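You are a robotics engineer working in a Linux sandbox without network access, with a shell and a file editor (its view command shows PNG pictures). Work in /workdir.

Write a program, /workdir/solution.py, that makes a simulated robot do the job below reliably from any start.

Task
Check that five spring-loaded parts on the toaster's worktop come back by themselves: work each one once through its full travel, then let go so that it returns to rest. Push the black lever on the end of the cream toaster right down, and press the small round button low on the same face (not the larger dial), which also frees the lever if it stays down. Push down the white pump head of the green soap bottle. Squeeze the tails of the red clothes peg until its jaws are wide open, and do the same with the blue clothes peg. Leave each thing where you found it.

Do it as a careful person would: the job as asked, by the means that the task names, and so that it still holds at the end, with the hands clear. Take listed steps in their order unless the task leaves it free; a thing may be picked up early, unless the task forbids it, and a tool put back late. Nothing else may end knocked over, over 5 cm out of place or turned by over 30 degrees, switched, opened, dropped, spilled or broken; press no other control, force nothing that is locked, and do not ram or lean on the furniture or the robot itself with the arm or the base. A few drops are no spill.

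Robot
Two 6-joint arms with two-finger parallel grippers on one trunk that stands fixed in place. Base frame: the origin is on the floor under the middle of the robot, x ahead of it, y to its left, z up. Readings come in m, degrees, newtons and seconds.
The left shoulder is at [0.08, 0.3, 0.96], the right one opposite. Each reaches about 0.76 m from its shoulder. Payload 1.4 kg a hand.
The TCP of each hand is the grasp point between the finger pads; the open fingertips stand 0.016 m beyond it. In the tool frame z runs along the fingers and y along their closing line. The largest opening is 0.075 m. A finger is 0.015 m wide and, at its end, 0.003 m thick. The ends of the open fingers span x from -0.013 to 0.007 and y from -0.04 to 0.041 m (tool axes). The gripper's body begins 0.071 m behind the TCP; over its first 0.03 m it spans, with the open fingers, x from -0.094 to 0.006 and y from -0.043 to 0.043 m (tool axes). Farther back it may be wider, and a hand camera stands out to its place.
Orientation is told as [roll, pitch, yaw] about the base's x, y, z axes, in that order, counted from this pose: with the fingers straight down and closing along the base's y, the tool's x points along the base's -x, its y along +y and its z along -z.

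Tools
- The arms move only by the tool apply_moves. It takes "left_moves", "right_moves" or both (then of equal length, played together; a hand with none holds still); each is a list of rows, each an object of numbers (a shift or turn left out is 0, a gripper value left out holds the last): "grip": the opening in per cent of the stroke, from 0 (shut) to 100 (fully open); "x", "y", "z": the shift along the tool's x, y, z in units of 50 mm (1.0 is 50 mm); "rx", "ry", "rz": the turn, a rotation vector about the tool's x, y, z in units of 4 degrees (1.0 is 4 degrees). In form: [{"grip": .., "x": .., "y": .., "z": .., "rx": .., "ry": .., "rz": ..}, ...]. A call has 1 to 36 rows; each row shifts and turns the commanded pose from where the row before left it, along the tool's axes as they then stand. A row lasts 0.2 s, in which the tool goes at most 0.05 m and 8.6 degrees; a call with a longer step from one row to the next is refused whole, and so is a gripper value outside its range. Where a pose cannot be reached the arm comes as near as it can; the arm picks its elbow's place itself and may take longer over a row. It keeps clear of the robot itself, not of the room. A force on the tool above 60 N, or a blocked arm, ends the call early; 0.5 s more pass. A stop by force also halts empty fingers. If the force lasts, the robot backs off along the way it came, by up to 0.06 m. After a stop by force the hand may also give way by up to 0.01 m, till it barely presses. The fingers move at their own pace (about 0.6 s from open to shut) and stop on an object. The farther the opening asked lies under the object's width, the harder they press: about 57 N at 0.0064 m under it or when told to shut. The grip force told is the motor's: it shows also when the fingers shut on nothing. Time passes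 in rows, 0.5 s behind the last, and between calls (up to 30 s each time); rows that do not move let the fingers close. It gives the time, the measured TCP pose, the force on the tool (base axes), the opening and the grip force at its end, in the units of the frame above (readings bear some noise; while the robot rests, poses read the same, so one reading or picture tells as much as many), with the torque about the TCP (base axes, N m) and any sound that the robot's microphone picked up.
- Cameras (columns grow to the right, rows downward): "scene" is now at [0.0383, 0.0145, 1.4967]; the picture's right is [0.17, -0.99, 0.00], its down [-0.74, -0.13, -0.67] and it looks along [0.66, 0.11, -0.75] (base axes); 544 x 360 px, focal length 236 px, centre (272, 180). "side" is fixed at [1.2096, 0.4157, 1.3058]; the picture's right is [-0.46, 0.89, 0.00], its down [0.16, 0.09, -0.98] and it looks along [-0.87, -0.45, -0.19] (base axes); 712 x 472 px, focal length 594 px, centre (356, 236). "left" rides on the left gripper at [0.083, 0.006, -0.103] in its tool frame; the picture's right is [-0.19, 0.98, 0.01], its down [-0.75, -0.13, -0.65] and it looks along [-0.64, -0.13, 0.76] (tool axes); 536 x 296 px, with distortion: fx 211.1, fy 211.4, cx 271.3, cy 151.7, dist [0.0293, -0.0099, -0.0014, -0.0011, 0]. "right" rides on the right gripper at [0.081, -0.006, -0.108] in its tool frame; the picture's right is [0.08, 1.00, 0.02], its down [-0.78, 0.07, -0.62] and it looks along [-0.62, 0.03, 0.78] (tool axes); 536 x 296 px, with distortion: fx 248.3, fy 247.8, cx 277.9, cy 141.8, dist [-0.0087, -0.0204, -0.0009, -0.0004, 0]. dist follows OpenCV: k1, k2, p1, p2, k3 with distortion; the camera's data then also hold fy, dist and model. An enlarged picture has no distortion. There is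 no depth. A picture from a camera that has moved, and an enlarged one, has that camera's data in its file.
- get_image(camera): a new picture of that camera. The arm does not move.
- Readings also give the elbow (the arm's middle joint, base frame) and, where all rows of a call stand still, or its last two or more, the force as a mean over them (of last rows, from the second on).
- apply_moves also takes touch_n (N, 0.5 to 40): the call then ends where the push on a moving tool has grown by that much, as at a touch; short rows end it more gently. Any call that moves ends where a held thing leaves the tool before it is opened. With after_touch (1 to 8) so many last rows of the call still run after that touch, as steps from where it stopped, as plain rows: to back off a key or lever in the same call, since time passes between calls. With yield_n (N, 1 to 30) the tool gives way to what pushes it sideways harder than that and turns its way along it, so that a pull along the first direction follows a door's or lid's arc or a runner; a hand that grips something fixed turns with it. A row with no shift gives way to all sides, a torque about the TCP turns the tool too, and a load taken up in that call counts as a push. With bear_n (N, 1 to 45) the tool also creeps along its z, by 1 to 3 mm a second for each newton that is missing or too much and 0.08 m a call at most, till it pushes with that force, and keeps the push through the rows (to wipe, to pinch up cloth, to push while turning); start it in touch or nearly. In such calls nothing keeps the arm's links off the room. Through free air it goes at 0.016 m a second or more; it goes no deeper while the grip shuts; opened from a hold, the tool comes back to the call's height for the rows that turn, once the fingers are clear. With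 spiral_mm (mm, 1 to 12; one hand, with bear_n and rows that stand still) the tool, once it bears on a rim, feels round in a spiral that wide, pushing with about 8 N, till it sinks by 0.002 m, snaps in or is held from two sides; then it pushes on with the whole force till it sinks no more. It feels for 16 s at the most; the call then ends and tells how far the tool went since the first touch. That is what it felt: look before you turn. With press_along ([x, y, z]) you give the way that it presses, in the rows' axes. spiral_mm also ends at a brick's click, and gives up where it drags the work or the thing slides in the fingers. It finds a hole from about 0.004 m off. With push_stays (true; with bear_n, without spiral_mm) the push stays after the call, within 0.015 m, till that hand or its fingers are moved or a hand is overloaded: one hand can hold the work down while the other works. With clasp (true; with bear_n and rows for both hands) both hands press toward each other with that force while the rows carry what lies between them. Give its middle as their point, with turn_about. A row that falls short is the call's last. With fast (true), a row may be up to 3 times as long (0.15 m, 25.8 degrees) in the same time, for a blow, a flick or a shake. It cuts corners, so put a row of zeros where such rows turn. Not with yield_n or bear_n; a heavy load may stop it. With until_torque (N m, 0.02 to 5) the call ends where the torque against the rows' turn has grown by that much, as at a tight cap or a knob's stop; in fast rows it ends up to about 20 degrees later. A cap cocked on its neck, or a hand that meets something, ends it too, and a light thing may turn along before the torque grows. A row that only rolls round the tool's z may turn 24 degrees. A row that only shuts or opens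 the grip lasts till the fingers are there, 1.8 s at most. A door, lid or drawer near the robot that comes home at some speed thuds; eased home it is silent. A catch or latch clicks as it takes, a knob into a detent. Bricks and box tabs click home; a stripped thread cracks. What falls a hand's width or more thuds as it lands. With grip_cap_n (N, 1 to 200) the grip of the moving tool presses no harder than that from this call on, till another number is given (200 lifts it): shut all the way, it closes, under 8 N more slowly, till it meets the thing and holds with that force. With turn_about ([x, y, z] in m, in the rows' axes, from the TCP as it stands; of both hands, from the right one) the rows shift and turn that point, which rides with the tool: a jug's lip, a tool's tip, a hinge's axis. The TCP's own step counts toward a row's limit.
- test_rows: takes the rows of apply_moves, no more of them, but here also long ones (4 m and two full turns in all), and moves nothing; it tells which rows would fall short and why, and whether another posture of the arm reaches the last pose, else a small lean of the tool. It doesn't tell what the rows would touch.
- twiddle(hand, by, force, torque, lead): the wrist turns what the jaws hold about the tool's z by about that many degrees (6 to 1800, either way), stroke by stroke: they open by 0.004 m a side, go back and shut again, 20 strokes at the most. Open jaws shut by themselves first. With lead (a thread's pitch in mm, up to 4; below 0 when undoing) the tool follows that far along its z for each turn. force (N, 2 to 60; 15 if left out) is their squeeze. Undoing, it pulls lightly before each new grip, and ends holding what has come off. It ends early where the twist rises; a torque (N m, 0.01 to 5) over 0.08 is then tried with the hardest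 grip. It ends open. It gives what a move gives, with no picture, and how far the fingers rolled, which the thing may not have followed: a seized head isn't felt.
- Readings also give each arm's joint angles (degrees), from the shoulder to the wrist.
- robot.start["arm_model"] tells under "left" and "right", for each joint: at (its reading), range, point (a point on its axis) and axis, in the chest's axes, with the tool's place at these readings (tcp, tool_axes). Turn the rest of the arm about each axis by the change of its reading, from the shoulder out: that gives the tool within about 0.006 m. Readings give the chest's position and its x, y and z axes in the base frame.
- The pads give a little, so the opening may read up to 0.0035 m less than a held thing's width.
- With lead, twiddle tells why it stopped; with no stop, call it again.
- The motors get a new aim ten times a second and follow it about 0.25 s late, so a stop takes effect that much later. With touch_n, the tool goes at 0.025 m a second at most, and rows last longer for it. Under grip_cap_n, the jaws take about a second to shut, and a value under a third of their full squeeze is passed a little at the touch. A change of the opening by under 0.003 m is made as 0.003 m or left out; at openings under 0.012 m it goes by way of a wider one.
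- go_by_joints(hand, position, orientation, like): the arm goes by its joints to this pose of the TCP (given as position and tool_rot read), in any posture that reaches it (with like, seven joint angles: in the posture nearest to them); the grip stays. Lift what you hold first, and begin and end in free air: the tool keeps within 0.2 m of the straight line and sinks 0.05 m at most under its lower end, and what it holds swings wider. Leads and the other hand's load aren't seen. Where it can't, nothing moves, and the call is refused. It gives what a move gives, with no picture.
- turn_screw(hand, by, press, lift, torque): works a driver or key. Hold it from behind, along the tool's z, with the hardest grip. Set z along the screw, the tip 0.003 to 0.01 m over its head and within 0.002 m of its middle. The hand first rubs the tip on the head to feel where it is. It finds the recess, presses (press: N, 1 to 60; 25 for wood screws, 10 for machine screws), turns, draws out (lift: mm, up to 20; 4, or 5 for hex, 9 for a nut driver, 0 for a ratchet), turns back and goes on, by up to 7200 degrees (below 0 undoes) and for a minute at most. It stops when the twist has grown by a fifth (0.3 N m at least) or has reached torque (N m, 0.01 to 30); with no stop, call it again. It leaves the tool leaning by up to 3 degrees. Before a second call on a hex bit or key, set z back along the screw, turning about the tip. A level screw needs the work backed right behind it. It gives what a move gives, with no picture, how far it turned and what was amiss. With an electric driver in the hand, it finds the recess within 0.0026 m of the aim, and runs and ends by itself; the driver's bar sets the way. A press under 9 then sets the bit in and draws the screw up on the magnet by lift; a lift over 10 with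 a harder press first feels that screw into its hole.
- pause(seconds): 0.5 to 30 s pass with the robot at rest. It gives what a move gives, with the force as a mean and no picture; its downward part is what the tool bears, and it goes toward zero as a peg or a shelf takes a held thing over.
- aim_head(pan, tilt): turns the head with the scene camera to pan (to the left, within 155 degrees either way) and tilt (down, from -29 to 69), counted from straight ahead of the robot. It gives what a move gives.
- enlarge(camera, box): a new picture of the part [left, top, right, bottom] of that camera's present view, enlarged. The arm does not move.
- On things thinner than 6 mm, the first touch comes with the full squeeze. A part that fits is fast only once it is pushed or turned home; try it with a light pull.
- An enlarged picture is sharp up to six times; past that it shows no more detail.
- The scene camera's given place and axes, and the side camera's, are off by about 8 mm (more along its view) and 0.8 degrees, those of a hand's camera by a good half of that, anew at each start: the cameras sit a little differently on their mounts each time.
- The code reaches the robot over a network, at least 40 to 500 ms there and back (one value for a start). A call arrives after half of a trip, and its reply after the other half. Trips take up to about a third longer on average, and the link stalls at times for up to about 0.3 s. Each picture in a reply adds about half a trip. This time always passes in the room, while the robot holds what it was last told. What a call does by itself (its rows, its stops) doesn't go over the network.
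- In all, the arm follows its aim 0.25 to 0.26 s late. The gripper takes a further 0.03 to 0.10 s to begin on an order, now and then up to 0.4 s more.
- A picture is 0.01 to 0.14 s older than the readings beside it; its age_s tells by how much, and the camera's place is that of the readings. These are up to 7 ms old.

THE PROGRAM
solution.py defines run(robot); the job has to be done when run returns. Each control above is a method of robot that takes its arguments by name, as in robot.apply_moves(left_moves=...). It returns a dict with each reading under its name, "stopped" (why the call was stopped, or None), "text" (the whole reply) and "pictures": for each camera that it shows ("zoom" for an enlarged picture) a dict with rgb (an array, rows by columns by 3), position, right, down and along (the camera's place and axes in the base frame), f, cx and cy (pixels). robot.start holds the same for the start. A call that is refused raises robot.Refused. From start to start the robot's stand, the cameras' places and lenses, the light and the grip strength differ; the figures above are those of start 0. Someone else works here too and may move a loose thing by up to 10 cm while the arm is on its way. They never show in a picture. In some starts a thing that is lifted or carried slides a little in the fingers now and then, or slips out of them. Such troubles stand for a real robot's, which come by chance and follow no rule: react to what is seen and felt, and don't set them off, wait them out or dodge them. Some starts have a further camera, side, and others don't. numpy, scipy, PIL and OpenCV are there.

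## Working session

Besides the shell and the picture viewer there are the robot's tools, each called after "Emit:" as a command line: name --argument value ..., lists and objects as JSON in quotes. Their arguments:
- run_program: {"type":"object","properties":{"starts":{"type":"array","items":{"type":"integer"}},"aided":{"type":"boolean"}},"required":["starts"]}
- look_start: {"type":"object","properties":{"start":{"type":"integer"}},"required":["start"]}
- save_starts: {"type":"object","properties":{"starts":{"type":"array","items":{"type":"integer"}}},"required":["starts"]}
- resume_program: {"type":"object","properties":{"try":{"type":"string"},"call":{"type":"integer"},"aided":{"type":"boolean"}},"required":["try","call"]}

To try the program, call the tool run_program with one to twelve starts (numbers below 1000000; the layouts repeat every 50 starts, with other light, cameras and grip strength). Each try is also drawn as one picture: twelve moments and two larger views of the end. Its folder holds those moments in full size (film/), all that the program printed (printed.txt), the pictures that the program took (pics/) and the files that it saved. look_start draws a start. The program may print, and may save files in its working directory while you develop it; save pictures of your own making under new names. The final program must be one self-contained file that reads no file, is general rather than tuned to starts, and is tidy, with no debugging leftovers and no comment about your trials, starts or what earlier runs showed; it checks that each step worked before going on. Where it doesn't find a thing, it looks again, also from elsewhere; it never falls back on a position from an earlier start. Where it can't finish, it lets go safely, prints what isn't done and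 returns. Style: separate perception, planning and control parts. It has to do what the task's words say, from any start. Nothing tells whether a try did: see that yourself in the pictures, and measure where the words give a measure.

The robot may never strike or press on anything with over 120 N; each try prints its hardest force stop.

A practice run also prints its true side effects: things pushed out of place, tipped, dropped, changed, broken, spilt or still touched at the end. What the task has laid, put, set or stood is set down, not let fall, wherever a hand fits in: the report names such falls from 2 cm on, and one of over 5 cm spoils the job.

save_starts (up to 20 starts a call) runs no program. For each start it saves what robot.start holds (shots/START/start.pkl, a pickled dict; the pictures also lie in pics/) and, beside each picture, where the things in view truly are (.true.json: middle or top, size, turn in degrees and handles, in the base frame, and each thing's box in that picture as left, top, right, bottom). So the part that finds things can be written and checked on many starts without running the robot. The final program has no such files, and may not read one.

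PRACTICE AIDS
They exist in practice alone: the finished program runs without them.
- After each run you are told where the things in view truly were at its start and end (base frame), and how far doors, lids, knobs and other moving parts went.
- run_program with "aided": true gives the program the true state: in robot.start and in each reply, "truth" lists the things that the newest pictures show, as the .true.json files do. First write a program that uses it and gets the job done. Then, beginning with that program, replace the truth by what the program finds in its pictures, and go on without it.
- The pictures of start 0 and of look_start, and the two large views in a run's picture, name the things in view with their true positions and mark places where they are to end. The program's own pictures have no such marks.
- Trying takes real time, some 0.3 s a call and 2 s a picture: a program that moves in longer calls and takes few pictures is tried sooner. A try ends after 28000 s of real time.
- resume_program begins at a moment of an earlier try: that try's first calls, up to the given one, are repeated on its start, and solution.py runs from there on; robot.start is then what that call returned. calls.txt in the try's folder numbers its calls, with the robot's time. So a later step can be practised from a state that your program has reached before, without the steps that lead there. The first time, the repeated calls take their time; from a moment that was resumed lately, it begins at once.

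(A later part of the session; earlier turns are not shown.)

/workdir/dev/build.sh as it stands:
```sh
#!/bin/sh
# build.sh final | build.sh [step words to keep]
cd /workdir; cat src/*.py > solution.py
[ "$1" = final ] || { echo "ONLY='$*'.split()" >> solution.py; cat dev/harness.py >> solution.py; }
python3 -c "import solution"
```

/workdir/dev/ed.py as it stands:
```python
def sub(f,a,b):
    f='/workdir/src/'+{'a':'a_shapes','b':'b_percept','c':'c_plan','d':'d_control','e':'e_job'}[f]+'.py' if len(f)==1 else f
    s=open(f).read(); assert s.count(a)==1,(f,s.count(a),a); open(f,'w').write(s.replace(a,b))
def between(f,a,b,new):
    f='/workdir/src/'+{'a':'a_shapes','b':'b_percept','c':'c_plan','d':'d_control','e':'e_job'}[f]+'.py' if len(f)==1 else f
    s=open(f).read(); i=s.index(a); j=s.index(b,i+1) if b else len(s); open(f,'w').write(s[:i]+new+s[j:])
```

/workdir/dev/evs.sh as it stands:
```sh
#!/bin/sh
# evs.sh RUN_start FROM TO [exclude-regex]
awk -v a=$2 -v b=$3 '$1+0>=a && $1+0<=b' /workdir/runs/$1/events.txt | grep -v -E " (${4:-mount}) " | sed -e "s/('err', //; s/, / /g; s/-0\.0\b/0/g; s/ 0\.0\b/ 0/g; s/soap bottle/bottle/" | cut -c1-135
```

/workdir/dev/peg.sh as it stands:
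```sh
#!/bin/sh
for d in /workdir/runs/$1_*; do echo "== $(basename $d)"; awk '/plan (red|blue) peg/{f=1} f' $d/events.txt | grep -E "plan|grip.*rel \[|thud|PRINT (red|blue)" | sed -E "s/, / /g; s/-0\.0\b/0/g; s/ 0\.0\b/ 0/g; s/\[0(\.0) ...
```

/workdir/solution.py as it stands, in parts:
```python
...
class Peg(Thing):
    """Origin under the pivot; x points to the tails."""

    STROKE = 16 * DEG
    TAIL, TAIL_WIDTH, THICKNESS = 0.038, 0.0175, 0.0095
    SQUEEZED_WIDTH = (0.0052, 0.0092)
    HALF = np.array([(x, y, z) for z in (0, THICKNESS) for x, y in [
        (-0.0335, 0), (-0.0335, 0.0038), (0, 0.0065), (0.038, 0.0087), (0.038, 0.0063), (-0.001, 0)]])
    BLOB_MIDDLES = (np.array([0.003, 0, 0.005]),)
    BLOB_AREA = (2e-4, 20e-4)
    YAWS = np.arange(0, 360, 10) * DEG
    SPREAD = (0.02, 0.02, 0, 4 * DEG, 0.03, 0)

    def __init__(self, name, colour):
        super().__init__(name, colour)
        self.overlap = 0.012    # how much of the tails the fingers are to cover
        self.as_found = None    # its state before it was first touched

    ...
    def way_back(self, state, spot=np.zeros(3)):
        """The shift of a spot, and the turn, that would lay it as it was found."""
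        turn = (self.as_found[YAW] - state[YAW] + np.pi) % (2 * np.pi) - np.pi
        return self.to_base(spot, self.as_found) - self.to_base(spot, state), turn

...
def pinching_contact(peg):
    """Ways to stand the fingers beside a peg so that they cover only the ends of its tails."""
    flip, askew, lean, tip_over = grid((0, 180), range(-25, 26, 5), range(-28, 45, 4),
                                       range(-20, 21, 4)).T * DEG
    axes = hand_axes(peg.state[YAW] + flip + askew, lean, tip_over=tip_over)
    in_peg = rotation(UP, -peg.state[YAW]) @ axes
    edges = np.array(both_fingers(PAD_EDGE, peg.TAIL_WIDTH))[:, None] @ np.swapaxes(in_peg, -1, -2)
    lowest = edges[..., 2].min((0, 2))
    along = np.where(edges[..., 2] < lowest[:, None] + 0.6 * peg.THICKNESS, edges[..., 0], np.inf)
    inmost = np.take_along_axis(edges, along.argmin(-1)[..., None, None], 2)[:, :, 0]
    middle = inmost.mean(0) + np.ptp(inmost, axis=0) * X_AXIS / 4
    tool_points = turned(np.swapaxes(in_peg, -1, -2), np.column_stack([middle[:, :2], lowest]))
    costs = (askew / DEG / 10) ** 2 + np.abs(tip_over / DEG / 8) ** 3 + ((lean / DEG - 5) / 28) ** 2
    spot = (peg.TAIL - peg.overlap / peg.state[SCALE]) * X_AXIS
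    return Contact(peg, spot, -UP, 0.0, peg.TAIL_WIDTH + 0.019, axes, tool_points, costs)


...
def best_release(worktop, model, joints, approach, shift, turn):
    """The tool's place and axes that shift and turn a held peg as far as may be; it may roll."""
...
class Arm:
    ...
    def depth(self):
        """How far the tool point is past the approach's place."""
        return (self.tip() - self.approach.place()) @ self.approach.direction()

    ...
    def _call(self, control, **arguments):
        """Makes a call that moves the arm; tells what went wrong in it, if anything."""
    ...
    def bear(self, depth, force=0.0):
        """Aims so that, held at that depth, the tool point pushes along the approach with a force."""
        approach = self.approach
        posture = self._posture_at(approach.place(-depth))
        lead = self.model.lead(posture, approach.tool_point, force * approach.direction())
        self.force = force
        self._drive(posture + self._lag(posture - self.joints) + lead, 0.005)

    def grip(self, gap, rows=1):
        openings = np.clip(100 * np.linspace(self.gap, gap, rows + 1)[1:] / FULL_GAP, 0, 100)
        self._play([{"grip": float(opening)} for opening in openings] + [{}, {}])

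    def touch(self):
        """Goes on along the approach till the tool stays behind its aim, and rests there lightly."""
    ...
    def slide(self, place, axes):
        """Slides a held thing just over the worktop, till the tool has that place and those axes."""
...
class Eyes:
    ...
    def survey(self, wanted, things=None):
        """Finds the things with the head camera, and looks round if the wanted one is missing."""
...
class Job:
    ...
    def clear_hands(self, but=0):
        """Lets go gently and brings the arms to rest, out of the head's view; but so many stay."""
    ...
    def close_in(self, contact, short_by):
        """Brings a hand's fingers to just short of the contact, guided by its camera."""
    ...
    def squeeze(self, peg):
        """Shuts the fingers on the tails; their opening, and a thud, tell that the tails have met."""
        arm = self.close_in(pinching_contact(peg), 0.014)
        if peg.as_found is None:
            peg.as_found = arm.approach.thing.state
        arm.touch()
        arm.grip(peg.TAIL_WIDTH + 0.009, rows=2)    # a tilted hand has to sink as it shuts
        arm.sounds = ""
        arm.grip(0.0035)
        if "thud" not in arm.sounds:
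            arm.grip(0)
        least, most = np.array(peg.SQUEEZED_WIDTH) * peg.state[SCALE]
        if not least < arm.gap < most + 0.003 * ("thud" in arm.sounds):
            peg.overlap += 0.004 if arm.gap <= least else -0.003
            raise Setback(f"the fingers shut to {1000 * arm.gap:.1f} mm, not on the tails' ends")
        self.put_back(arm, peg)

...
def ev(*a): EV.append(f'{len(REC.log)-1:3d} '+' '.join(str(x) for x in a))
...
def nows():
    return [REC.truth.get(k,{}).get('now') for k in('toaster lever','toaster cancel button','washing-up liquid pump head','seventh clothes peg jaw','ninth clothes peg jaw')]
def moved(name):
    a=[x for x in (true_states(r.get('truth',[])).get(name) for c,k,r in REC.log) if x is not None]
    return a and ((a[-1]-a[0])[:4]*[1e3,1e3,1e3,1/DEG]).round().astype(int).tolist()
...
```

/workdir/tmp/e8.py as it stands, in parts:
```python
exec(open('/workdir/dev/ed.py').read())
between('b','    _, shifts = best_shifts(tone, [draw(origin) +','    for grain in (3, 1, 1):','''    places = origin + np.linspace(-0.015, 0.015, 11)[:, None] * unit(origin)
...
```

Emit:
run_program --starts '[113,213,101,8,5]' --aided true

```text
start 113: the program ran to its end; ended at 302 s after 170 calls; force stops 0; side effects: none; picture: runs/028_start113/film.png
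truly, at the start (base frame, m): toaster lever middle [0.639, -0.238, 1.036], slid to -0.0 (shut 0.0, open 0.076); washing-up liquid pump head middle [0.579, 0.068, 1.074], slid to -0.0 (shut 0.0, open 0.016); seventh clothes peg jaw middle [0.588, -0.01, 0.915], turned to -0.0 degrees (shut 0.0, open 16.0); ninth clothes peg jaw middle [0.411, -0.141, 0.915], turned to -0.0 degrees (shut 0.0, open 16.0); clothes peg middle [0.412, -0.132, 0.915], turned 91.0 degrees; toaster browning dial middle [0.542, -0.179, 0.948], turned to 100.0 degrees (shut 0.0, open 250.0); washing-up liquid pump middle [0.584, 0.085, 0.978], turned -18.0 degrees; clothes peg middle [0.597, -0.009, 0.915], turned 8.0 degrees; toaster middle [0.66, -0.26, 1.005], turned -137.0 degrees; saucepan middle [0.759, 0.18, 0.959], turned -115.0 degrees; saucepan lid middle [0.795, 0.255, 1.025], turned -115.0 degrees
truly, at the end (base frame, m): toaster lever middle [0.639, -0.238, 1.036], slid to -0.0 (shut 0.0, open 0.076); toaster cancel button middle [0.588, -0.14, 0.948], slid to -0.0 (shut 0.0, open 0.002); washing-up liquid pump head middle [0.579, 0.068, 1.074], slid to -0.0 (shut 0.0, open 0.016); seventh clothes peg jaw middle [0.551, -0.021, 0.915], turned to -0.0 degrees (shut 0.0, open 16.0); ninth clothes peg jaw middle [0.411, -0.142, 0.915], turned to -0.0 degrees (shut 0.0, open 16.0); clothes peg middle [0.412, -0.133, 0.915], turned 91.0 degrees; toaster browning dial middle [0.542, -0.179, 0.948], turned to 100.0 degrees (shut 0.0, open 250.0); toaster middle [0.66, -0.26, 1.005], turned -137.0 degrees; washing-up liquid pump middle [0.584, 0.085, 0.978], turned -18.0 degrees; fridge isolator switch middle [0.71, -0.458, 1.206], turned to 0.0 degrees (shut 0.0, open 50.0);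 oven isolator switch middle [0.739, -0.431, 1.206], turned to 0.0 degrees (shut 0.0, open 50.0); clothes peg middle [0.56, -0.017, 0.915], turned 28.0 degrees; dishwasher isolator switch middle [0.768, -0.403, 1.206], turned to 0.0 degrees (shut 0.0, open 50.0)
truly, parts that move: toaster lever slides from 0 (shut) to 76 (open) mm: -0 at the start, -0 to -0 on the way, -0 at the end; washing-up liquid pump head slides from 0 (shut) to 16 (open) mm: -0 at the start, -0 to -0 on the way, -0 at the end; seventh clothes peg jaw turns from 0 (shut) to 16 (open) degrees: -0 at the start, -0 to 16 on the way, -0 at the end; ninth clothes peg jaw turns from 0 (shut) to 16 (open) degrees: -0 at the start, -0 to 14.4 on the way, -0 at the end; toaster browning dial turns from 0 (shut) to 250 (open) degrees: 100 at the start, 100 to 100 on the way, 100 at the end; fridge isolator switch turns from 0 (shut) to 50 (open) degrees: 0 at the start, 0 to 0 on the way, 0 at the end; oven isolator switch turns from 0 (shut) to 50 (open) degrees: 0 at the start, 0 to 0 on the way, 0 at the end; dishwasher isolator switch turns from 0 (shut) to 50 (open) degrees: 0 at the start, 0 to 0 on the way, 0 at the end

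start 213: the program ran to its end; ended at 112 s after 72 calls; force stops 0; side effects: none; picture: runs/028_start213/film.png
truly, at the start (base frame, m): toaster lever middle [0.639, -0.238, 1.036], slid to -0.0 (shut 0.0, open 0.076); washing-up liquid pump head middle [0.579, 0.068, 1.074], slid to -0.0 (shut 0.0, open 0.016); seventh clothes peg jaw middle [0.587, -0.01, 0.915], turned to -0.0 degrees (shut 0.0, open 16.0); ninth clothes peg jaw middle [0.412, -0.142, 0.915], turned to -0.0 degrees (shut 0.0, open 16.0); clothes peg middle [0.412, -0.133, 0.915], turned 91.0 degrees; toaster browning dial middle [0.542, -0.179, 0.948], turned to 100.0 degrees (shut 0.0, open 250.0); washing-up liquid pump middle [0.584, 0.085, 0.978], turned -18.0 degrees; clothes peg middle [0.596, -0.01, 0.915], turned 7.0 degrees; toaster middle [0.66, -0.26, 1.005], turned -137.0 degrees; saucepan middle [0.759, 0.18, 0.959], turned -115.0 degrees; saucepan lid middle [0.795, 0.255, 1.025], turned -115.0 degrees
truly, at the end (base frame, m): toaster lever middle [0.639, -0.238, 1.036], slid to -0.0 (shut 0.0, open 0.076); toaster cancel button middle [0.588, -0.14, 0.948], slid to -0.0 (shut 0.0, open 0.002); washing-up liquid pump head middle [0.579, 0.068, 1.074], slid to -0.0 (shut 0.0, open 0.016); seventh clothes peg jaw middle [0.583, -0.015, 0.915], turned to -0.0 degrees (shut 0.0, open 16.0); ninth clothes peg jaw middle [0.41, -0.149, 0.915], turned to -0.0 degrees (shut 0.0, open 16.0); clothes peg middle [0.411, -0.14, 0.915], turned 89.0 degrees; toaster browning dial middle [0.542, -0.179, 0.948], turned to 100.0 degrees (shut 0.0, open 250.0); toaster middle [0.66, -0.26, 1.005], turned -137.0 degrees; washing-up liquid pump middle [0.584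, 0.085, 0.978], turned -18.0 degrees; hood isolator switch middle [0.681, -0.486, 1.206], turned to 0.0 degrees (shut 0.0, open 50.0); fridge isolator switch middle [0.71, -0.458, 1.206], turned to 0.0 degrees (shut 0.0, open 50.0); oven isolator switch middle [0.739, -0.431, 1.206], turned to 0.0 degrees (shut 0.0, open 50.0); dishwasher isolator switch middle [0.768, -0.403, 1.206], turned to 0.0 degrees (shut 0.0, open 50.0); clothes peg middle [0.591, -0.011, 0.915], turned 31.0 degrees
truly, parts that move: toaster lever slides from 0 (shut) to 76 (open) mm: -0 at the start, -0 to -0 on the way, -0 at the end; washing-up liquid pump head slides from 0 (shut) to 16 (open) mm: -0 at the start, -0 to -0 on the way, -0 at the end; seventh clothes peg jaw turns from 0 (shut) to 16 (open) degrees: -0 at the start, -0 to 16 on the way, -0 at the end; ninth clothes peg jaw turns from 0 (shut) to 16 (open) degrees: -0 at the start, -0 to 16 on the way, -0 at the end; toaster browning dial turns from 0 (shut) to 250 (open) degrees: 100 at the start, 100 to 100 on the way, 100 at the end; hood isolator switch turns from 0 (shut) to 50 (open) degrees: 0 at the start, 0 to 0 on the way, 0 at the end; fridge isolator switch turns from 0 (shut) to 50 (open) degrees: 0 at the start, 0 to 0 on the way, 0 at the end; oven isolator switch turns from 0 (shut) to 50 (open) degrees: 0 at the start, 0 to 0 on the way, 0 at the end

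start 101: the program ran to its end; ended at 106 s after 74 calls; force stops 0; side effects: none; picture: runs/028_start101/film.png
truly, at the start (base frame, m): toaster lever middle [0.713, -0.237, 1.033], slid to -0.0 (shut 0.0, open 0.076); toaster cancel button middle [0.67, -0.136, 0.945], slid to -0.0 (shut 0.0, open 0.002); washing-up liquid pump head middle [0.627, 0.12, 1.071], slid to -0.0 (shut 0.0, open 0.016); seventh clothes peg jaw middle [0.584, 0.077, 0.912], turned to -0.0 degrees (shut 0.0, open 16.0); ninth clothes peg jaw middle [0.492, -0.099, 0.912], turned to -0.0 degrees (shut 0.0, open 16.0); clothes peg middle [0.501, -0.095, 0.912], turned 32.0 degrees; toaster browning dial middle [0.621, -0.17, 0.945], turned to 100.0 degrees (shut 0.0, open 250.0); clothes peg middle [0.594, 0.078, 0.912], turned 11.0 degrees; washing-up liquid pump middle [0.642, 0.131, 0.974], turned -53.0 degrees; toaster middle [0.732, -0.261, 1.002], turned -141.0 degrees
truly, at the end (base frame, m): toaster lever middle [0.713, -0.237, 1.033], slid to -0.0 (shut 0.0, open 0.076); toaster cancel button middle [0.67, -0.136, 0.945], slid to -0.0 (shut 0.0, open 0.002); washing-up liquid pump head middle [0.627, 0.12, 1.071], slid to -0.0 (shut 0.0, open 0.016); seventh clothes peg jaw middle [0.585, 0.047, 0.912], turned to -0.0 degrees (shut 0.0, open 16.0); ninth clothes peg jaw middle [0.491, -0.1, 0.912], turned to -0.0 degrees (shut 0.0, open 16.0); clothes peg middle [0.499, -0.096, 0.912], turned 33.0 degrees; toaster browning dial middle [0.621, -0.17, 0.945], turned to 100.0 degrees (shut 0.0, open 250.0); washing-up liquid pump middle [0.642, 0.131, 0.974], turned -53.0 degrees; toaster middle [0.732, -0.261, 1.002], turned -141.0 degrees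; clothes peg middle [0.594, 0.049, 0.912], turned 21.0 degrees; hood isolator switch middle [0.735, -0.488, 1.203], turned to 0.0 degrees (shut 0.0, open 50.0)
truly, parts that move: toaster lever slides from 0 (shut) to 76 (open) mm: -0 at the start, -0 to -0 on the way, -0 at the end; toaster cancel button slides from 0 (shut) to 2 (open) mm: -0 at the start, -0 to -0 on the way, -0 at the end; washing-up liquid pump head slides from 0 (shut) to 16 (open) mm: -0 at the start, -0 to -0 on the way, -0 at the end; seventh clothes peg jaw turns from 0 (shut) to 16 (open) degrees: -0 at the start, -0 to 16 on the way, -0 at the end; ninth clothes peg jaw turns from 0 (shut) to 16 (open) degrees: -0 at the start, -0 to 16 on the way, -0 at the end; toaster browning dial turns from 0 (shut) to 250 (open) degrees: 100 at the start, 100 to 100 on the way, 100 at the end; hood isolator switch turns from 0 (shut) to 50 (open) degrees: 0 at the start, 0 to 0 on the way, 0 at the end; kettle switch turns from 0 (shut) to 14 (open) degrees: 0 at the start, 0 to 0 on the way, 0 at the end

start 8: the program ran to its end; ended at 118 s after 81 calls; force stops 0; side effects: none; picture: runs/028_start8/film.png
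truly, at the start (base frame, m): toaster lever middle [0.688, -0.265, 1.03], slid to -0.0 (shut 0.0, open 0.076); washing-up liquid pump head middle [0.63, 0.065, 1.068], slid to -0.0 (shut 0.0, open 0.016); seventh clothes peg jaw middle [0.569, -0.004, 0.909], turned to -0.0 degrees (shut 0.0, open 16.0); ninth clothes peg jaw middle [0.478, -0.149, 0.909], turned to -0.0 degrees (shut 0.0, open 16.0); clothes peg middle [0.485, -0.146, 0.909], turned 33.0 degrees; toaster browning dial middle [0.595, -0.2, 0.942], turned to 100.0 degrees (shut 0.0, open 250.0); washing-up liquid pump middle [0.635, 0.082, 0.971], turned -17.0 degrees; toaster middle [0.708, -0.289, 0.999], turned -140.0 degrees
truly, at the end (base frame, m): toaster lever middle [0.688, -0.265, 1.03], slid to -0.0 (shut 0.0, open 0.076); toaster cancel button middle [0.644, -0.164, 0.942], slid to -0.0 (shut 0.0, open 0.002); washing-up liquid pump head middle [0.63, 0.065, 1.068], slid to -0.0 (shut 0.0, open 0.016); seventh clothes peg jaw middle [0.567, 0.008, 0.909], turned to -0.0 degrees (shut 0.0, open 16.0); ninth clothes peg jaw middle [0.476, -0.151, 0.909], turned to -0.0 degrees (shut 0.0, open 16.0); clothes peg middle [0.483, -0.147, 0.909], turned 33.0 degrees; toaster browning dial middle [0.595, -0.2, 0.942], turned to 100.0 degrees (shut 0.0, open 250.0); toaster middle [0.708, -0.289, 0.999], turned -140.0 degrees; washing-up liquid pump middle [0.635, 0.082, 0.971], turned -17.0 degrees; hood isolator switch middle [0.714, -0.515, 1.2], turned to 0.0 degrees (shut 0.0, open 50.0); clothes peg middle [0.575, 0.005, 0.909], turned -12.0 degrees; fridge isolator switch middle [0.745, -0.49, 1.2], turned to 0.0 degrees (shut 0.0, open 50.0)
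truly, parts that move: toaster lever slides from 0 (shut) to 76 (open) mm: -0 at the start, -0 to -0 on the way, -0 at the end; washing-up liquid pump head slides from 0 (shut) to 16 (open) mm: -0 at the start, -0 to -0 on the way, -0 at the end; seventh clothes peg jaw turns from 0 (shut) to 16 (open) degrees: -0 at the start, -0 to 16 on the way, -0 at the end; ninth clothes peg jaw turns from 0 (shut) to 16 (open) degrees: -0 at the start, -0 to 14.5 on the way, -0 at the end; toaster browning dial turns from 0 (shut) to 250 (open) degrees: 100 at the start, 100 to 100 on the way, 100 at the end; hood isolator switch turns from 0 (shut) to 50 (open) degrees: 0 at the start, 0 to 0 on the way, 0 at the end; fridge isolator switch turns from 0 (shut) to 50 (open) degrees: 0 at the start, 0 to 0 on the way, 0 at the end; toaster cancel button slides from 0 (shut) to 2 (open) mm: -0 at the start, -0 to -0 on the way, -0 at the end

start 5: the program ran to its end; ended at 111 s after 72 calls; force stops 0; side effects: none; picture: runs/028_start5/film.png
truly, at the start (base frame, m): toaster lever middle [0.703, -0.239, 1.045], slid to -0.0 (shut 0.0, open 0.076); toaster cancel button middle [0.661, -0.138, 0.956], slid to -0.0 (shut 0.0, open 0.002); washing-up liquid pump head middle [0.671, 0.048, 1.082], slid to -0.0 (shut 0.0, open 0.016); seventh clothes peg jaw middle [0.573, 0.001, 0.923], turned to -0.0 degrees (shut 0.0, open 16.0); ninth clothes peg jaw middle [0.513, -0.049, 0.923], turned to -0.0 degrees (shut 0.0, open 16.0); toaster browning dial middle [0.612, -0.172, 0.956], turned to 100.0 degrees (shut 0.0, open 250.0); clothes peg middle [0.521, -0.048, 0.923], turned 13.0 degrees; toaster middle [0.723, -0.264, 1.013], turned -141.0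 degrees; clothes peg middle [0.581, 0.005, 0.923], turned 37.0 degrees; washing-up liquid pump middle [0.684, 0.06, 0.986], turned -48.0 degrees
truly, at the end (base frame, m): toaster lever middle [0.703, -0.239, 1.045], slid to -0.0 (shut 0.0, open 0.076); toaster cancel button middle [0.661, -0.138, 0.956], slid to -0.0 (shut 0.0, open 0.002); washing-up liquid pump head middle [0.671, 0.048, 1.082], slid to -0.0 (shut 0.0, open 0.016); seventh clothes peg jaw middle [0.593, -0.028, 0.923], turned to -0.0 degrees (shut 0.0, open 16.0); ninth clothes peg jaw middle [0.511, -0.048, 0.923], turned to -0.0 degrees (shut 0.0, open 16.0); toaster browning dial middle [0.612, -0.172, 0.956], turned to 100.0 degrees (shut 0.0, open 250.0); clothes peg middle [0.519, -0.047, 0.923], turned 14.0 degrees; toaster middle [0.723, -0.264, 1.013], turned -141.0 degrees; hood isolator switch middle [0.724, -0.49, 1.214], turned to 0.0 degrees (shut 0.0, open 50.0); clothes peg middle [0.6, -0.024, 0.923], turned 36.0 degrees; washing-up liquid pump middle [0.684, 0.06, 0.986], turned -48.0 degrees; fridge isolator switch middle [0.756, -0.465, 1.214], turned to 0.0 degrees (shut 0.0, open 50.0)
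truly, parts that move: toaster lever slides from 0 (shut) to 76 (open) mm: -0 at the start, -0 to -0 on the way, -0 at the end; toaster cancel button slides from 0 (shut) to 2 (open) mm: -0 at the start, -0 to -0 on the way, -0 at the end; washing-up liquid pump head slides from 0 (shut) to 16 (open) mm: -0 at the start, -0 to -0 on the way, -0 at the end; seventh clothes peg jaw turns from 0 (shut) to 16 (open) degrees: -0 at the start, -0 to 16 on the way, -0 at the end; ninth clothes peg jaw turns from 0 (shut) to 16 (open) degrees: -0 at the start, -0 to 16 on the way, -0 at the end; toaster browning dial turns from 0 (shut) to 250 (open) degrees: 100 at the start, 100 to 100 on the way, 100 at the end; hood isolator switch turns from 0 (shut) to 50 (open) degrees: 0 at the start, 0 to 0 on the way, 0 at the end; fridge isolator switch turns from 0 (shut) to 50 (open) degrees: 0 at the start, 0 to 0 on the way, 0 at the end
```

```bash
cd /workdir && sh dev/peg.sh 028; grep -h -A8 Traceback runs/028_*/events.txt | tail -12
```

```text
== 028_start101
 15 plan 10.4 [-47 38 20] t 12 a -15
 15 plan 18.3 [61 46 -22] t -16 a -24
 31 grip 0.0269 0.3 rel [-1.9 -1.7 -2.0] [0 0] [0 0 0 -1]
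 32  thud None
 32 grip 0.0099 31.8 rel [-0.2 -2.3 -0.8] [16.0 0] [-9 -4 1 7]
 33 grip slide rel [-0.4 -0.8 -0.5] t 18 a -11 [16.0 0] [-9 -3 4 4]
 34 grip 0.0367 0.1 rel [0.7 -2.1 0.4] [0 0] [1 -29 0 10]
 48 plan 4.1 [-53 44 6] t 4 a 0
 48 plan 1.7 [-39 13 -161] t -4 a 0
 62 grip 0.0269 0 rel [-0.9 -3.4 -7.9] [0 0] [0 0 0 0]
 63  thud None
 63 grip 0.0088 45.4 rel [-0.9 -3.6 -7.8] [0 16.0] [-5 -1 0 -6]
 64 grip slide rel [-0.6 -3.7 -7.1] t -4 a 0 [0 16.0] [-5 -1 0 -6]
 65 grip 0.0367 0.1 rel [-0.9 1.4 -6.2] [0 0] [-2 0 0 1]
 74 END t 103.8 cpu 16 moved [('toas', 0, 0), ('soap', 0, 0), ('red ', 29, 10), ('blue', 2, 1)]
== 028_start113
 15 plan 26.4 [-41 46 22] t 16 a -24
 15 plan 36.1 [40 34 -38] t -20 a -23
 18 PRINT: the red peg is not where it was seen
 26 plan 28.5 [-41 46 22] t 16 a -24
 26 plan 36.1 [40 34 -38] t -20 a -23
 41 grip 0.0269 0.1 rel [0.1 -2.4 -1.9] [0 0] [0 0 0 0]
 42 grip 0.0117 44.4 rel [0.3 -1.1 -0.6] [10.5 0] [-10 -3 0 18]
 43 grip 0.0117 44.0 rel [0.3 -1.1 -0.6] [10.5 0] [-10 -3 0 18]
 43 PRINT: the fingers shut to 11.7 mm not on the tails' ends
 45 grip 0.0364 0.1 rel [0.7 2.3 1.3] [0 0] [-5 -4 0 25]
 54 plan inf [131 34 -142] t -20 a 23
 54 plan 19.3 [-20 45 17] t 12 a -24
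 69 grip 0.0269 0.3 rel [1.4 -3.4 0] [0 0] [-5 -4 0 25]
 70 grip 0.0113 40.3 rel [2.4 -2.0 1.2] [11.1 0] [-14 -13 0 41]
 71 grip 0.0113 40.7 rel [2.4 -2.0 1.2] [11.0 0] [-14 -13 0 41]
 71 PRINT: the fingers shut to 11.3 mm not on the tails' ends
 73 grip 0.036 0 rel [-0.7 0.6 6.6] [0 0] [-13 -11 0 54]
 82 plan inf [160 34 -142] t -20 a 23
 82 plan 10.4 [-9 44 6] t 4 a -15
 97 grip 0.0263 0.5 rel [0.1 -3.1 -1.8] [0 0] [-13 -11 0 54]
 98 grip 0.0102 30.8 rel [0.9 -3.7 -1.3] [10.8 0] [-21 -22 1 65]
 99  thud None
 99 grip 0.0072 36.7 rel [0.2 -3.3 -0.8] [15.8 0] [-22 -22 1 62]
100 grip slide rel [-21.9 -17.6 1.8] t 18 a 9 [15.8 0] [-44 -11 6 37]
101 grip 0.0361 0 rel [-22.0 -17.7 1.4] [0 0] [-42 -14 0 43]
107 PRINT: it does not lie as it was found
112 plan 10.1 [-35 44 6] t 4 a 0
112 plan 9.8 [-19 37 13] t 8 a -10
129 grip 0.0261 0.1 rel [0.5 -1.4 -1.2] [0 0] [-42 -14 0 43]
130  thud None
130 grip 0.0072 46.7 rel [0.6 -3.3 -0.3] [16.0 0] [-49 -20 2 46]
132 grip slide rel [0.2 -2.9 2.1] t 29 a 18 [14.4 0] [-38 -8 8 14]
133 grip 0.0363 0.1 rel [-0.1 -3.2 1.9] [0 0] [-38 -10 0 20]
139 PRINT: it does not lie as it was found
144 plan 4.6 [-14 41 -12] t -8 a 5
144 plan 1.3 [0 16 0] t 0 a 0
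157 grip 0.0263 0 rel [0.6 -0.6 0.5] [0 0] [0 0 0 0]
158 grip 0.0089 34.8 rel [-0.1 -0.5 -0.2] [0 14.4] [-1 -1 0 -9]
159 grip 0.0089 34.5 rel [-0.1 -0.5 -0.2] [0 14.4] [-1 -1 0 -9]
160 grip slide rel [0.6 -0.9 1.0] t 0 a 0 [0 14.4] [-1 -1 1 -8]
161 grip 0.0362 0 rel [1.2 1.5 1.3] [0 0] [0 -1 0 0]
170 END t 298.6 cpu 37 moved [('toas', 0, 0), ('soap', 0, 0), ('red ', 39, 20), ('blue', 1, 0)]
== 028_start213
 15 plan 18.4 [-43 38 20] t 12 a -24
 15 plan 28.7 [39 29 -35] t -16 a -24
 27 grip 0.027 0 rel [0.7 -1.2 -1.3] [0 0] [0 0 0 0]
 28  thud None
 28 grip 0.0102 35.2 rel [1.0 -0.6 0.2] [16.0 0] [-8 -3 0 10]
 29 grip slide rel [3.0 -0.5 2.8] t 23 a -21 [16.0 0] [-4 -3 2 8]
 30 grip 0.0369 0 rel [2.7 2.0 4.7] [0 0] [-5 -4 0 24]
 44 plan 2.8 [-9 40 -6] t -4 a 5
 44 plan 1.3 [0 20 0] t 0 a 0
 60 grip 0.0261 0.3 rel [-1.3 -2.7 -4.5] [0 0] [0 0 0 -1]
 61  thud None
 61 grip 0.0093 28.3 rel [-1.7 -3.0 -4.6] [0 16.0] [-1 -4 0 -8]
 62 grip slide rel [-2.5 -2.4 0.9] t -15 a 0 [0 16.0] [-2 -5 2 -8]
 63 grip 0.036 0 rel [-3.0 -12.0 4.7] [0 0] [-1 -6 0 -2]
 72 END t 109.2 cpu 16 moved [('toas', 0, 0), ('soap', 0, 0), ('red ', 6, 24), ('blue', 6, -2)]
== 028_start5
 15 plan 3.7 [-48 40 6] t 4 a 0
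 15 plan 11.8 [-20 45 17] t 12 a -20
 29 grip 0.027 0 rel [-1.9 -1.3 -2.8] [0 0] [0 0 0 0]
 30  thud None
 30 grip 0.0082 44.8 rel [-2.9 -2.0 -1.5] [16.0 0] [-3 0 1 -8]
 31 grip slide rel [-1.8 -1.5 -1.2] t 4 a 0 [16.0 0] [-1 -1 1 -8]
 32 grip 0.0363 0.1 rel [-0.7 -0.7 -0.9] [0 0] [19 -29 0 -1]
 46 plan 3.4 [-66 40 6] t 4 a -5
 46 plan 2.5 [-13 9 64] t 8 a 0
 60 grip 0.0268 0.1 rel [1.2 -2.4 -0.7] [0 0] [0 0 0 0]
 61  thud None
 61 grip 0.0076 32.4 rel [1.4 -3.4 -1.3] [0 16.0] [-4 1 2 -5]
 62 grip slide rel [1.0 -3.5 -1.3] t 8 a 0 [0 16.0] [-4 1 2 -5]
 63 grip 0.0359 0.1 rel [1.1 -1.7 0.6] [0 0] [-2 0 0 1]
 72 END t 107.5 cpu 16 moved [('toas', 0, 0), ('soap', 0, 0), ('red ', 34, -1), ('blue', 2, 1)]
== 028_start8
 15 plan 3.3 [68 40 -6] t -4 a -5
 38 grip 0.0262 0.4 rel [-0.5 -3.1 -3.3] [0 0] [-1 0 0 -1]
 39  thud None
 39 grip 0.0063 49.9 rel [0.1 -5.1 -4.1] [16.0 0] [-3 9 1 -14]
 40 grip slide rel [-2.1 -5.1 -1.7] t -4 a -1 [16.0 0] [-3 13 1 -8]
 41 grip 0.0367 0.1 rel [-2.6 -1.7 -0.5] [0 0] [-2 12 0 0]
 55 plan 5.7 [-48 44 6] t 4 a -5
 55 plan 1.3 [-46 20 -168] t -4 a 0
 69 grip 0.0266 0.1 rel [-0.2 -1.3 -3.5] [0 0] [0 0 0 0]
 70  thud None
 70 grip 0.0088 37.2 rel [0.3 -1.9 -4.2] [0 14.5] [-3 -1 1 -8]
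 71 grip slide rel [0.2 -3.3 -3.4] t -1 a -1 [0 14.2] [-3 -1 0 -8]
 72 grip 0.0364 0 rel [0.2 -2.8 -3.4] [0 0] [-2 -2 0 0]
 81 END t 115.6 cpu 16 moved [('toas', 0, 0), ('soap', 0, 0), ('red ', 12, 0), ('blue', 2, 0)]
```

```bash
cd /workdir && python3 - <<'E'
exec(open('dev/ed.py').read())
sub('c','0.6 * peg.THICKNESS','0.8 * peg.THICKNESS')
sub('a','self.overlap = 0.012 ','self.overlap = 0.0105')
sub('e','''        arm.grip(0.0035)
        if "thud" not in arm.sounds:
            arm.grip(0)
''','''        arm.grip(0)
''')
sub('e','most + 0.003 * ','most + 0.0015 * ')
sub('a','SQUEEZED_WIDTH = (0.0052, 0.0092)','SQUEEZED_WIDTH = (0.004, 0.009)')
E
cat > dev/x2.py <<'E'

def exp_peg(s, peg):
    for v in 'abcdeabcde':
        s.clear_hands(); s.tried_axes=[]; s.eyes.survey(peg,[peg])
        try: arm = s.close_in(pinching_contact(peg), 0.014)
        except Setback as e: ev('X',e); continue
        ap=arm.approach
        if peg.as_found is None: peg.as_found=ap.thing.state
        arm.touch(); arm.grip(peg.TAIL_WIDTH + 0.009, rows=2); m0=np.array(moved(peg.name)); arm.grip(0); m1=np.array(moved(peg.name)); g=arm.gap,REC.last[arm.side+'_finger_force'],nows()[3]
        shift, turn = peg.way_back(ap.thing.state, ap.contact.spot); shift[2]=0
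        arm.slide(*best_release(s.worktop, arm.model, arm.joints, ap, shift, turn))
        def rows(gs,**k):
            r=arm._call(arm.robot.apply_moves,**{arm.side+'_moves':[{} if x is None else {'grip':x/0.75} for x in gs]},**k); return round(arm.gap*1e3,1),REC.last[arm.side+'_finger_force'],nows()[3],r and r[-20:]
        if v=='e': arm.bear(arm.depth()+0.003,2.5)
        m2=np.array(moved(peg.name)); o=[]
        if v in 'ae': arm.grip(0.0365,rows=6)
        if v=='b': rows([36.5,None])
        if v=='c':
            for x in (4,8,12,16,20): o.append(rows([x,None])[:3]+((np.array(moved(peg.name))-m2)[:2].tolist(),))
            rows([28,36.5,None])
        if v=='d':
            o.append(rows([0,None,None],grip_cap_n=5)); o.append(rows([13,17,21,36.5,None],grip_cap_n=5)); rows([None],grip_cap_n=200)
        ev('X',v,arm.side[0],g,'close',(m1-m0).tolist(),'open',(np.array(moved(peg.name))-m2).tolist(),*o)
Job.squeeze=exp_peg
E
sh dev/build.sh red && cat dev/x2.py >> solution.py; sh dev/evs.sh 028_start113 15 18 | cut -c1-150
```

```text
 15 head blue peg [1.0 1.0 0.46 0.42] [0.1 -17.4 0.5 -0.8 0 0])
 15 plan red peg 26.4 [-41 46 22] tipover 16 askew -24
 15 plan red peg 36.1 [40 34 -38] tipover -20 askew -23
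 16 grip left 0.037 0.1 rel None [0 0 0 0 0] None
 18 look red peg [0.0] [1.6 -18.2 0.5 0.2 -0.3 0]) off [0.0 0 0 0 0 0] rel [16.1 -51.8 53.9] trav 0
 18 DID squeeze red peg None [('l' 0 0.037 [16.1 -51.8 53.9])] [0 0 0 0 0]
 18 PRINT red peg: the red peg is not where it was seen
```

Emit:
run_program --starts '[5,101]' --aided true

```text
start 5: the program ran to its end; ended at 453 s after 279 calls; force stops 0; side effects: none; picture: runs/029_start5/film.png
truly, at the start (base frame, m): toaster lever middle [0.703, -0.239, 1.045], slid to -0.0 (shut 0.0, open 0.076); toaster cancel button middle [0.661, -0.138, 0.956], slid to -0.0 (shut 0.0, open 0.002); washing-up liquid pump head middle [0.671, 0.048, 1.082], slid to -0.0 (shut 0.0, open 0.016); seventh clothes peg jaw middle [0.573, 0.001, 0.923], turned to -0.0 degrees (shut 0.0, open 16.0); ninth clothes peg jaw middle [0.513, -0.049, 0.923], turned to -0.0 degrees (shut 0.0, open 16.0); toaster browning dial middle [0.612, -0.172, 0.956], turned to 100.0 degrees (shut 0.0, open 250.0); clothes peg middle [0.521, -0.048, 0.923], turned 13.0 degrees; toaster middle [0.723, -0.264, 1.013], turned -141.0 degrees; clothes peg middle [0.581, 0.005, 0.923], turned 37.0 degrees; washing-up liquid pump middle [0.684, 0.06, 0.986], turned -48.0 degrees
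truly, at the end (base frame, m): toaster lever middle [0.703, -0.239, 1.045], slid to -0.0 (shut 0.0, open 0.076); toaster cancel button middle [0.661, -0.138, 0.956], slid to -0.0 (shut 0.0, open 0.002); washing-up liquid pump head middle [0.671, 0.048, 1.082], slid to -0.0 (shut 0.0, open 0.016); seventh clothes peg jaw middle [0.59, 0.009, 0.923], turned to -0.0 degrees (shut 0.0, open 16.0); ninth clothes peg jaw middle [0.513, -0.049, 0.923], turned to -0.0 degrees (shut 0.0, open 16.0); toaster browning dial middle [0.612, -0.172, 0.956], turned to 100.0 degrees (shut 0.0, open 250.0); clothes peg middle [0.521, -0.048, 0.923], turned 13.0 degrees; toaster middle [0.723, -0.264, 1.013], turned -141.0 degrees; hood isolator switch middle [0.724, -0.49, 1.214], turned to 0.0 degrees (shut 0.0, open 50.0); clothes peg middle [0.597, 0.013, 0.923], turned 36.0 degrees; washing-up liquid pump middle [0.684, 0.06, 0.986], turned -48.0 degrees; fridge isolator switch middle [0.756, -0.465, 1.214], turned to 0.0 degrees (shut 0.0, open 50.0)
truly, parts that move: toaster lever slides from 0 (shut) to 76 (open) mm: -0 at the start, -0 to -0 on the way, -0 at the end; toaster cancel button slides from 0 (shut) to 2 (open) mm: -0 at the start, -0 to -0 on the way, -0 at the end; washing-up liquid pump head slides from 0 (shut) to 16 (open) mm: -0 at the start, -0 to -0 on the way, -0 at the end; seventh clothes peg jaw turns from 0 (shut) to 16 (open) degrees: -0 at the start, -0 to 16 on the way, -0 at the end; ninth clothes peg jaw turns from 0 (shut) to 16 (open) degrees: -0 at the start, -0 to -0 on the way, -0 at the end; toaster browning dial turns from 0 (shut) to 250 (open) degrees: 100 at the start, 100 to 100 on the way, 100 at the end; hood isolator switch turns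 from 0 (shut) to 50 (open) degrees: 0 at the start, 0 to 0 on the way, 0 at the end; fridge isolator switch turns from 0 (shut) to 50 (open) degrees: 0 at the start, 0 to 0 on the way, 0 at the end

start 101: the program ran to its end; ended at 433 s after 277 calls; force stops 0; side effects: none; picture: runs/029_start101/film.png
truly, at the start (base frame, m): toaster lever middle [0.713, -0.237, 1.033], slid to -0.0 (shut 0.0, open 0.076); toaster cancel button middle [0.67, -0.136, 0.945], slid to -0.0 (shut 0.0, open 0.002); washing-up liquid pump head middle [0.627, 0.12, 1.071], slid to -0.0 (shut 0.0, open 0.016); seventh clothes peg jaw middle [0.584, 0.077, 0.912], turned to -0.0 degrees (shut 0.0, open 16.0); ninth clothes peg jaw middle [0.492, -0.099, 0.912], turned to -0.0 degrees (shut 0.0, open 16.0); clothes peg middle [0.501, -0.095, 0.912], turned 32.0 degrees; toaster browning dial middle [0.621, -0.17, 0.945], turned to 100.0 degrees (shut 0.0, open 250.0); clothes peg middle [0.594, 0.078, 0.912], turned 11.0 degrees; washing-up liquid pump middle [0.642, 0.131, 0.974], turned -53.0 degrees; toaster middle [0.732, -0.261, 1.002], turned -141.0 degrees
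truly, at the end (base frame, m): toaster lever middle [0.713, -0.237, 1.033], slid to -0.0 (shut 0.0, open 0.076); toaster cancel button middle [0.67, -0.136, 0.945], slid to -0.0 (shut 0.0, open 0.002); washing-up liquid pump head middle [0.627, 0.12, 1.071], slid to -0.0 (shut 0.0, open 0.016); seventh clothes peg jaw middle [0.584, 0.048, 0.912], turned to -0.0 degrees (shut 0.0, open 16.0); ninth clothes peg jaw middle [0.492, -0.099, 0.912], turned to -0.0 degrees (shut 0.0, open 16.0); clothes peg middle [0.501, -0.095, 0.912], turned 32.0 degrees; toaster browning dial middle [0.621, -0.17, 0.945], turned to 100.0 degrees (shut 0.0, open 250.0); washing-up liquid pump middle [0.642, 0.131, 0.974], turned -53.0 degrees; toaster middle [0.732, -0.261, 1.002], turned -141.0 degrees; clothes peg middle [0.593, 0.051, 0.912], turned 29.0 degrees
truly, parts that move: toaster lever slides from 0 (shut) to 76 (open) mm: -0 at the start, -0 to -0 on the way, -0 at the end; toaster cancel button slides from 0 (shut) to 2 (open) mm: -0 at the start, -0 to -0 on the way, -0 at the end; washing-up liquid pump head slides from 0 (shut) to 16 (open) mm: -0 at the start, -0 to -0 on the way, -0 at the end; seventh clothes peg jaw turns from 0 (shut) to 16 (open) degrees: -0 at the start, -0 to 16 on the way, -0 at the end; ninth clothes peg jaw turns from 0 (shut) to 16 (open) degrees: -0 at the start, -0 to -0 on the way, -0 at the end; toaster browning dial turns from 0 (shut) to 250 (open) degrees: 100 at the start, 100 to 100 on the way, 100 at the end; kettle switch turns from 0 (shut) to 14 (open) degrees: 0 at the start, 0 to 0 on the way, 0 at the end; baking cupboard right door turns from 0 (shut) to 100 (open) degrees: 0 at the start, 0 to 0 on the way, 0 at the end
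```

```bash
cd /workdir && grep -h -E " X |Error" runs/029_*/events.txt | sed -e "s/, / /g"| cut -c1-230
```

```text
 33 X a l (0.0088 53.1 16.0) close [-7 -2 1 4] open [4 -12 -2 9]
 57 X b l (0.0092 53.1 16.0) close [-7 -4 1 3] open [7 -7 -3 6]
 86 X c l (0.0092 52.4 16.0) close [-2 -1 1 -6] open [16 -40 -2 8] (9.2 52.8 16.0 [0 0]) (10.9 19.7 12.3 [0 0]) (13.9 17.8 4.9 [5 -11]) (16.7 0.2 -0.0 [16 -40]) (19.7 0.1 -0.0 [16 -40])
115 X d l (0.0092 52.9 16.0) close [-5 -2 1 -2] open [19 -31 -2 7] (15.6 4.3 -0.0 None) (36.4 0.1 -0.0 None)
141 X e l (0.0088 53.0 16.0) close [-4 -2 1 -6] open [8 -6 -2 8]
166 X a l (0.0095 53.2 16.0) close [-6 -5 0 3] open [14 -27 -3 4]
190 X b l (0.0082 53.7 16.0) close [-6 -2 1 -3] open [3 -1 -2 8]
218 X c l (0.0088 52.9 16.0) close [-6 -4 0 2] open [16 -28 -2 7] (8.8 32.4 16.0 [0 0]) (10.2 20.1 13.7 [1 0]) (13.6 15.3 6.5 [5 -8]) (13.9 39.3 -0.0 [17 -28]) (20.1 0.0 -0.0 [16 -28])
244 X d l (0.0088 52.8 16.0) close [-7 -2 1 -6] open [13 -31 -5 8] (16.0 10.8 2.8 None) (36.7 0.1 -0.0 None)
269 X e l (0.0088 53.2 16.0) close [-4 -2 1 -6] open [1 -2 -2 10]
 35 X a l (0.008 58.6 16.0) close [-1 0 1 -9] open [-1 -2 -1 8]
 60 X b l (0.0072 59.1 16.0) close [-2 -1 1 -5] open [2 1 -3 7]
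 88 X c l (0.0078 59.3 16.0) close [-2 0 2 -12] open [0 -4 -3 11] (7.8 30.1 16.0 [0 -1]) (10.4 15.5 10.4 [0 -3]) (10.4 15.5 10.4 [0 -3]) (16.3 15.8 0.0 [1 -4]) (19.6 0.1 -0.0 [0 -4])
111 X d l (0.0082 58.9 16.0) close [-3 -2 1 -9] open [18 -23 -2 7] (13.7 1.9 -0.0 None) (36.5 0.1 -0.0 None)
136 X e r (0.0082 59.0 16.0) close [-11 -8 0 17] open [3 0 -1 5]
162 X a r (0.0089 58.6 16.0) close [-3 -7 1 5] open [23 -13 -1 2]
186 X b l (0.0072 59.1 16.0) close [-3 -2 1 -6] open [4 1 -1 6]
213 X c l (0.0078 59.3 16.0) close [-6 -2 1 -7] open [1 0 -1 6] (8.2 30.4 16.0 [-1 0]) (10.6 16.6 10.1 [1 2]) (13.5 11.0 5.0 [0 2]) (15.8 8.5 1.3 [1 1]) (19.8 0.1 -0.0 [1 0])
240 X d l (0.0072 59.2 16.0) close [-5 -2 1 -6] open [3 1 -1 7] (14.6 9.8 3.1 None) (36.7 0.1 -0.0 None)
271 X e l (0.0074 58.6 16.0) close [1 3 3 -13] open [0 -1 -4 11]
```

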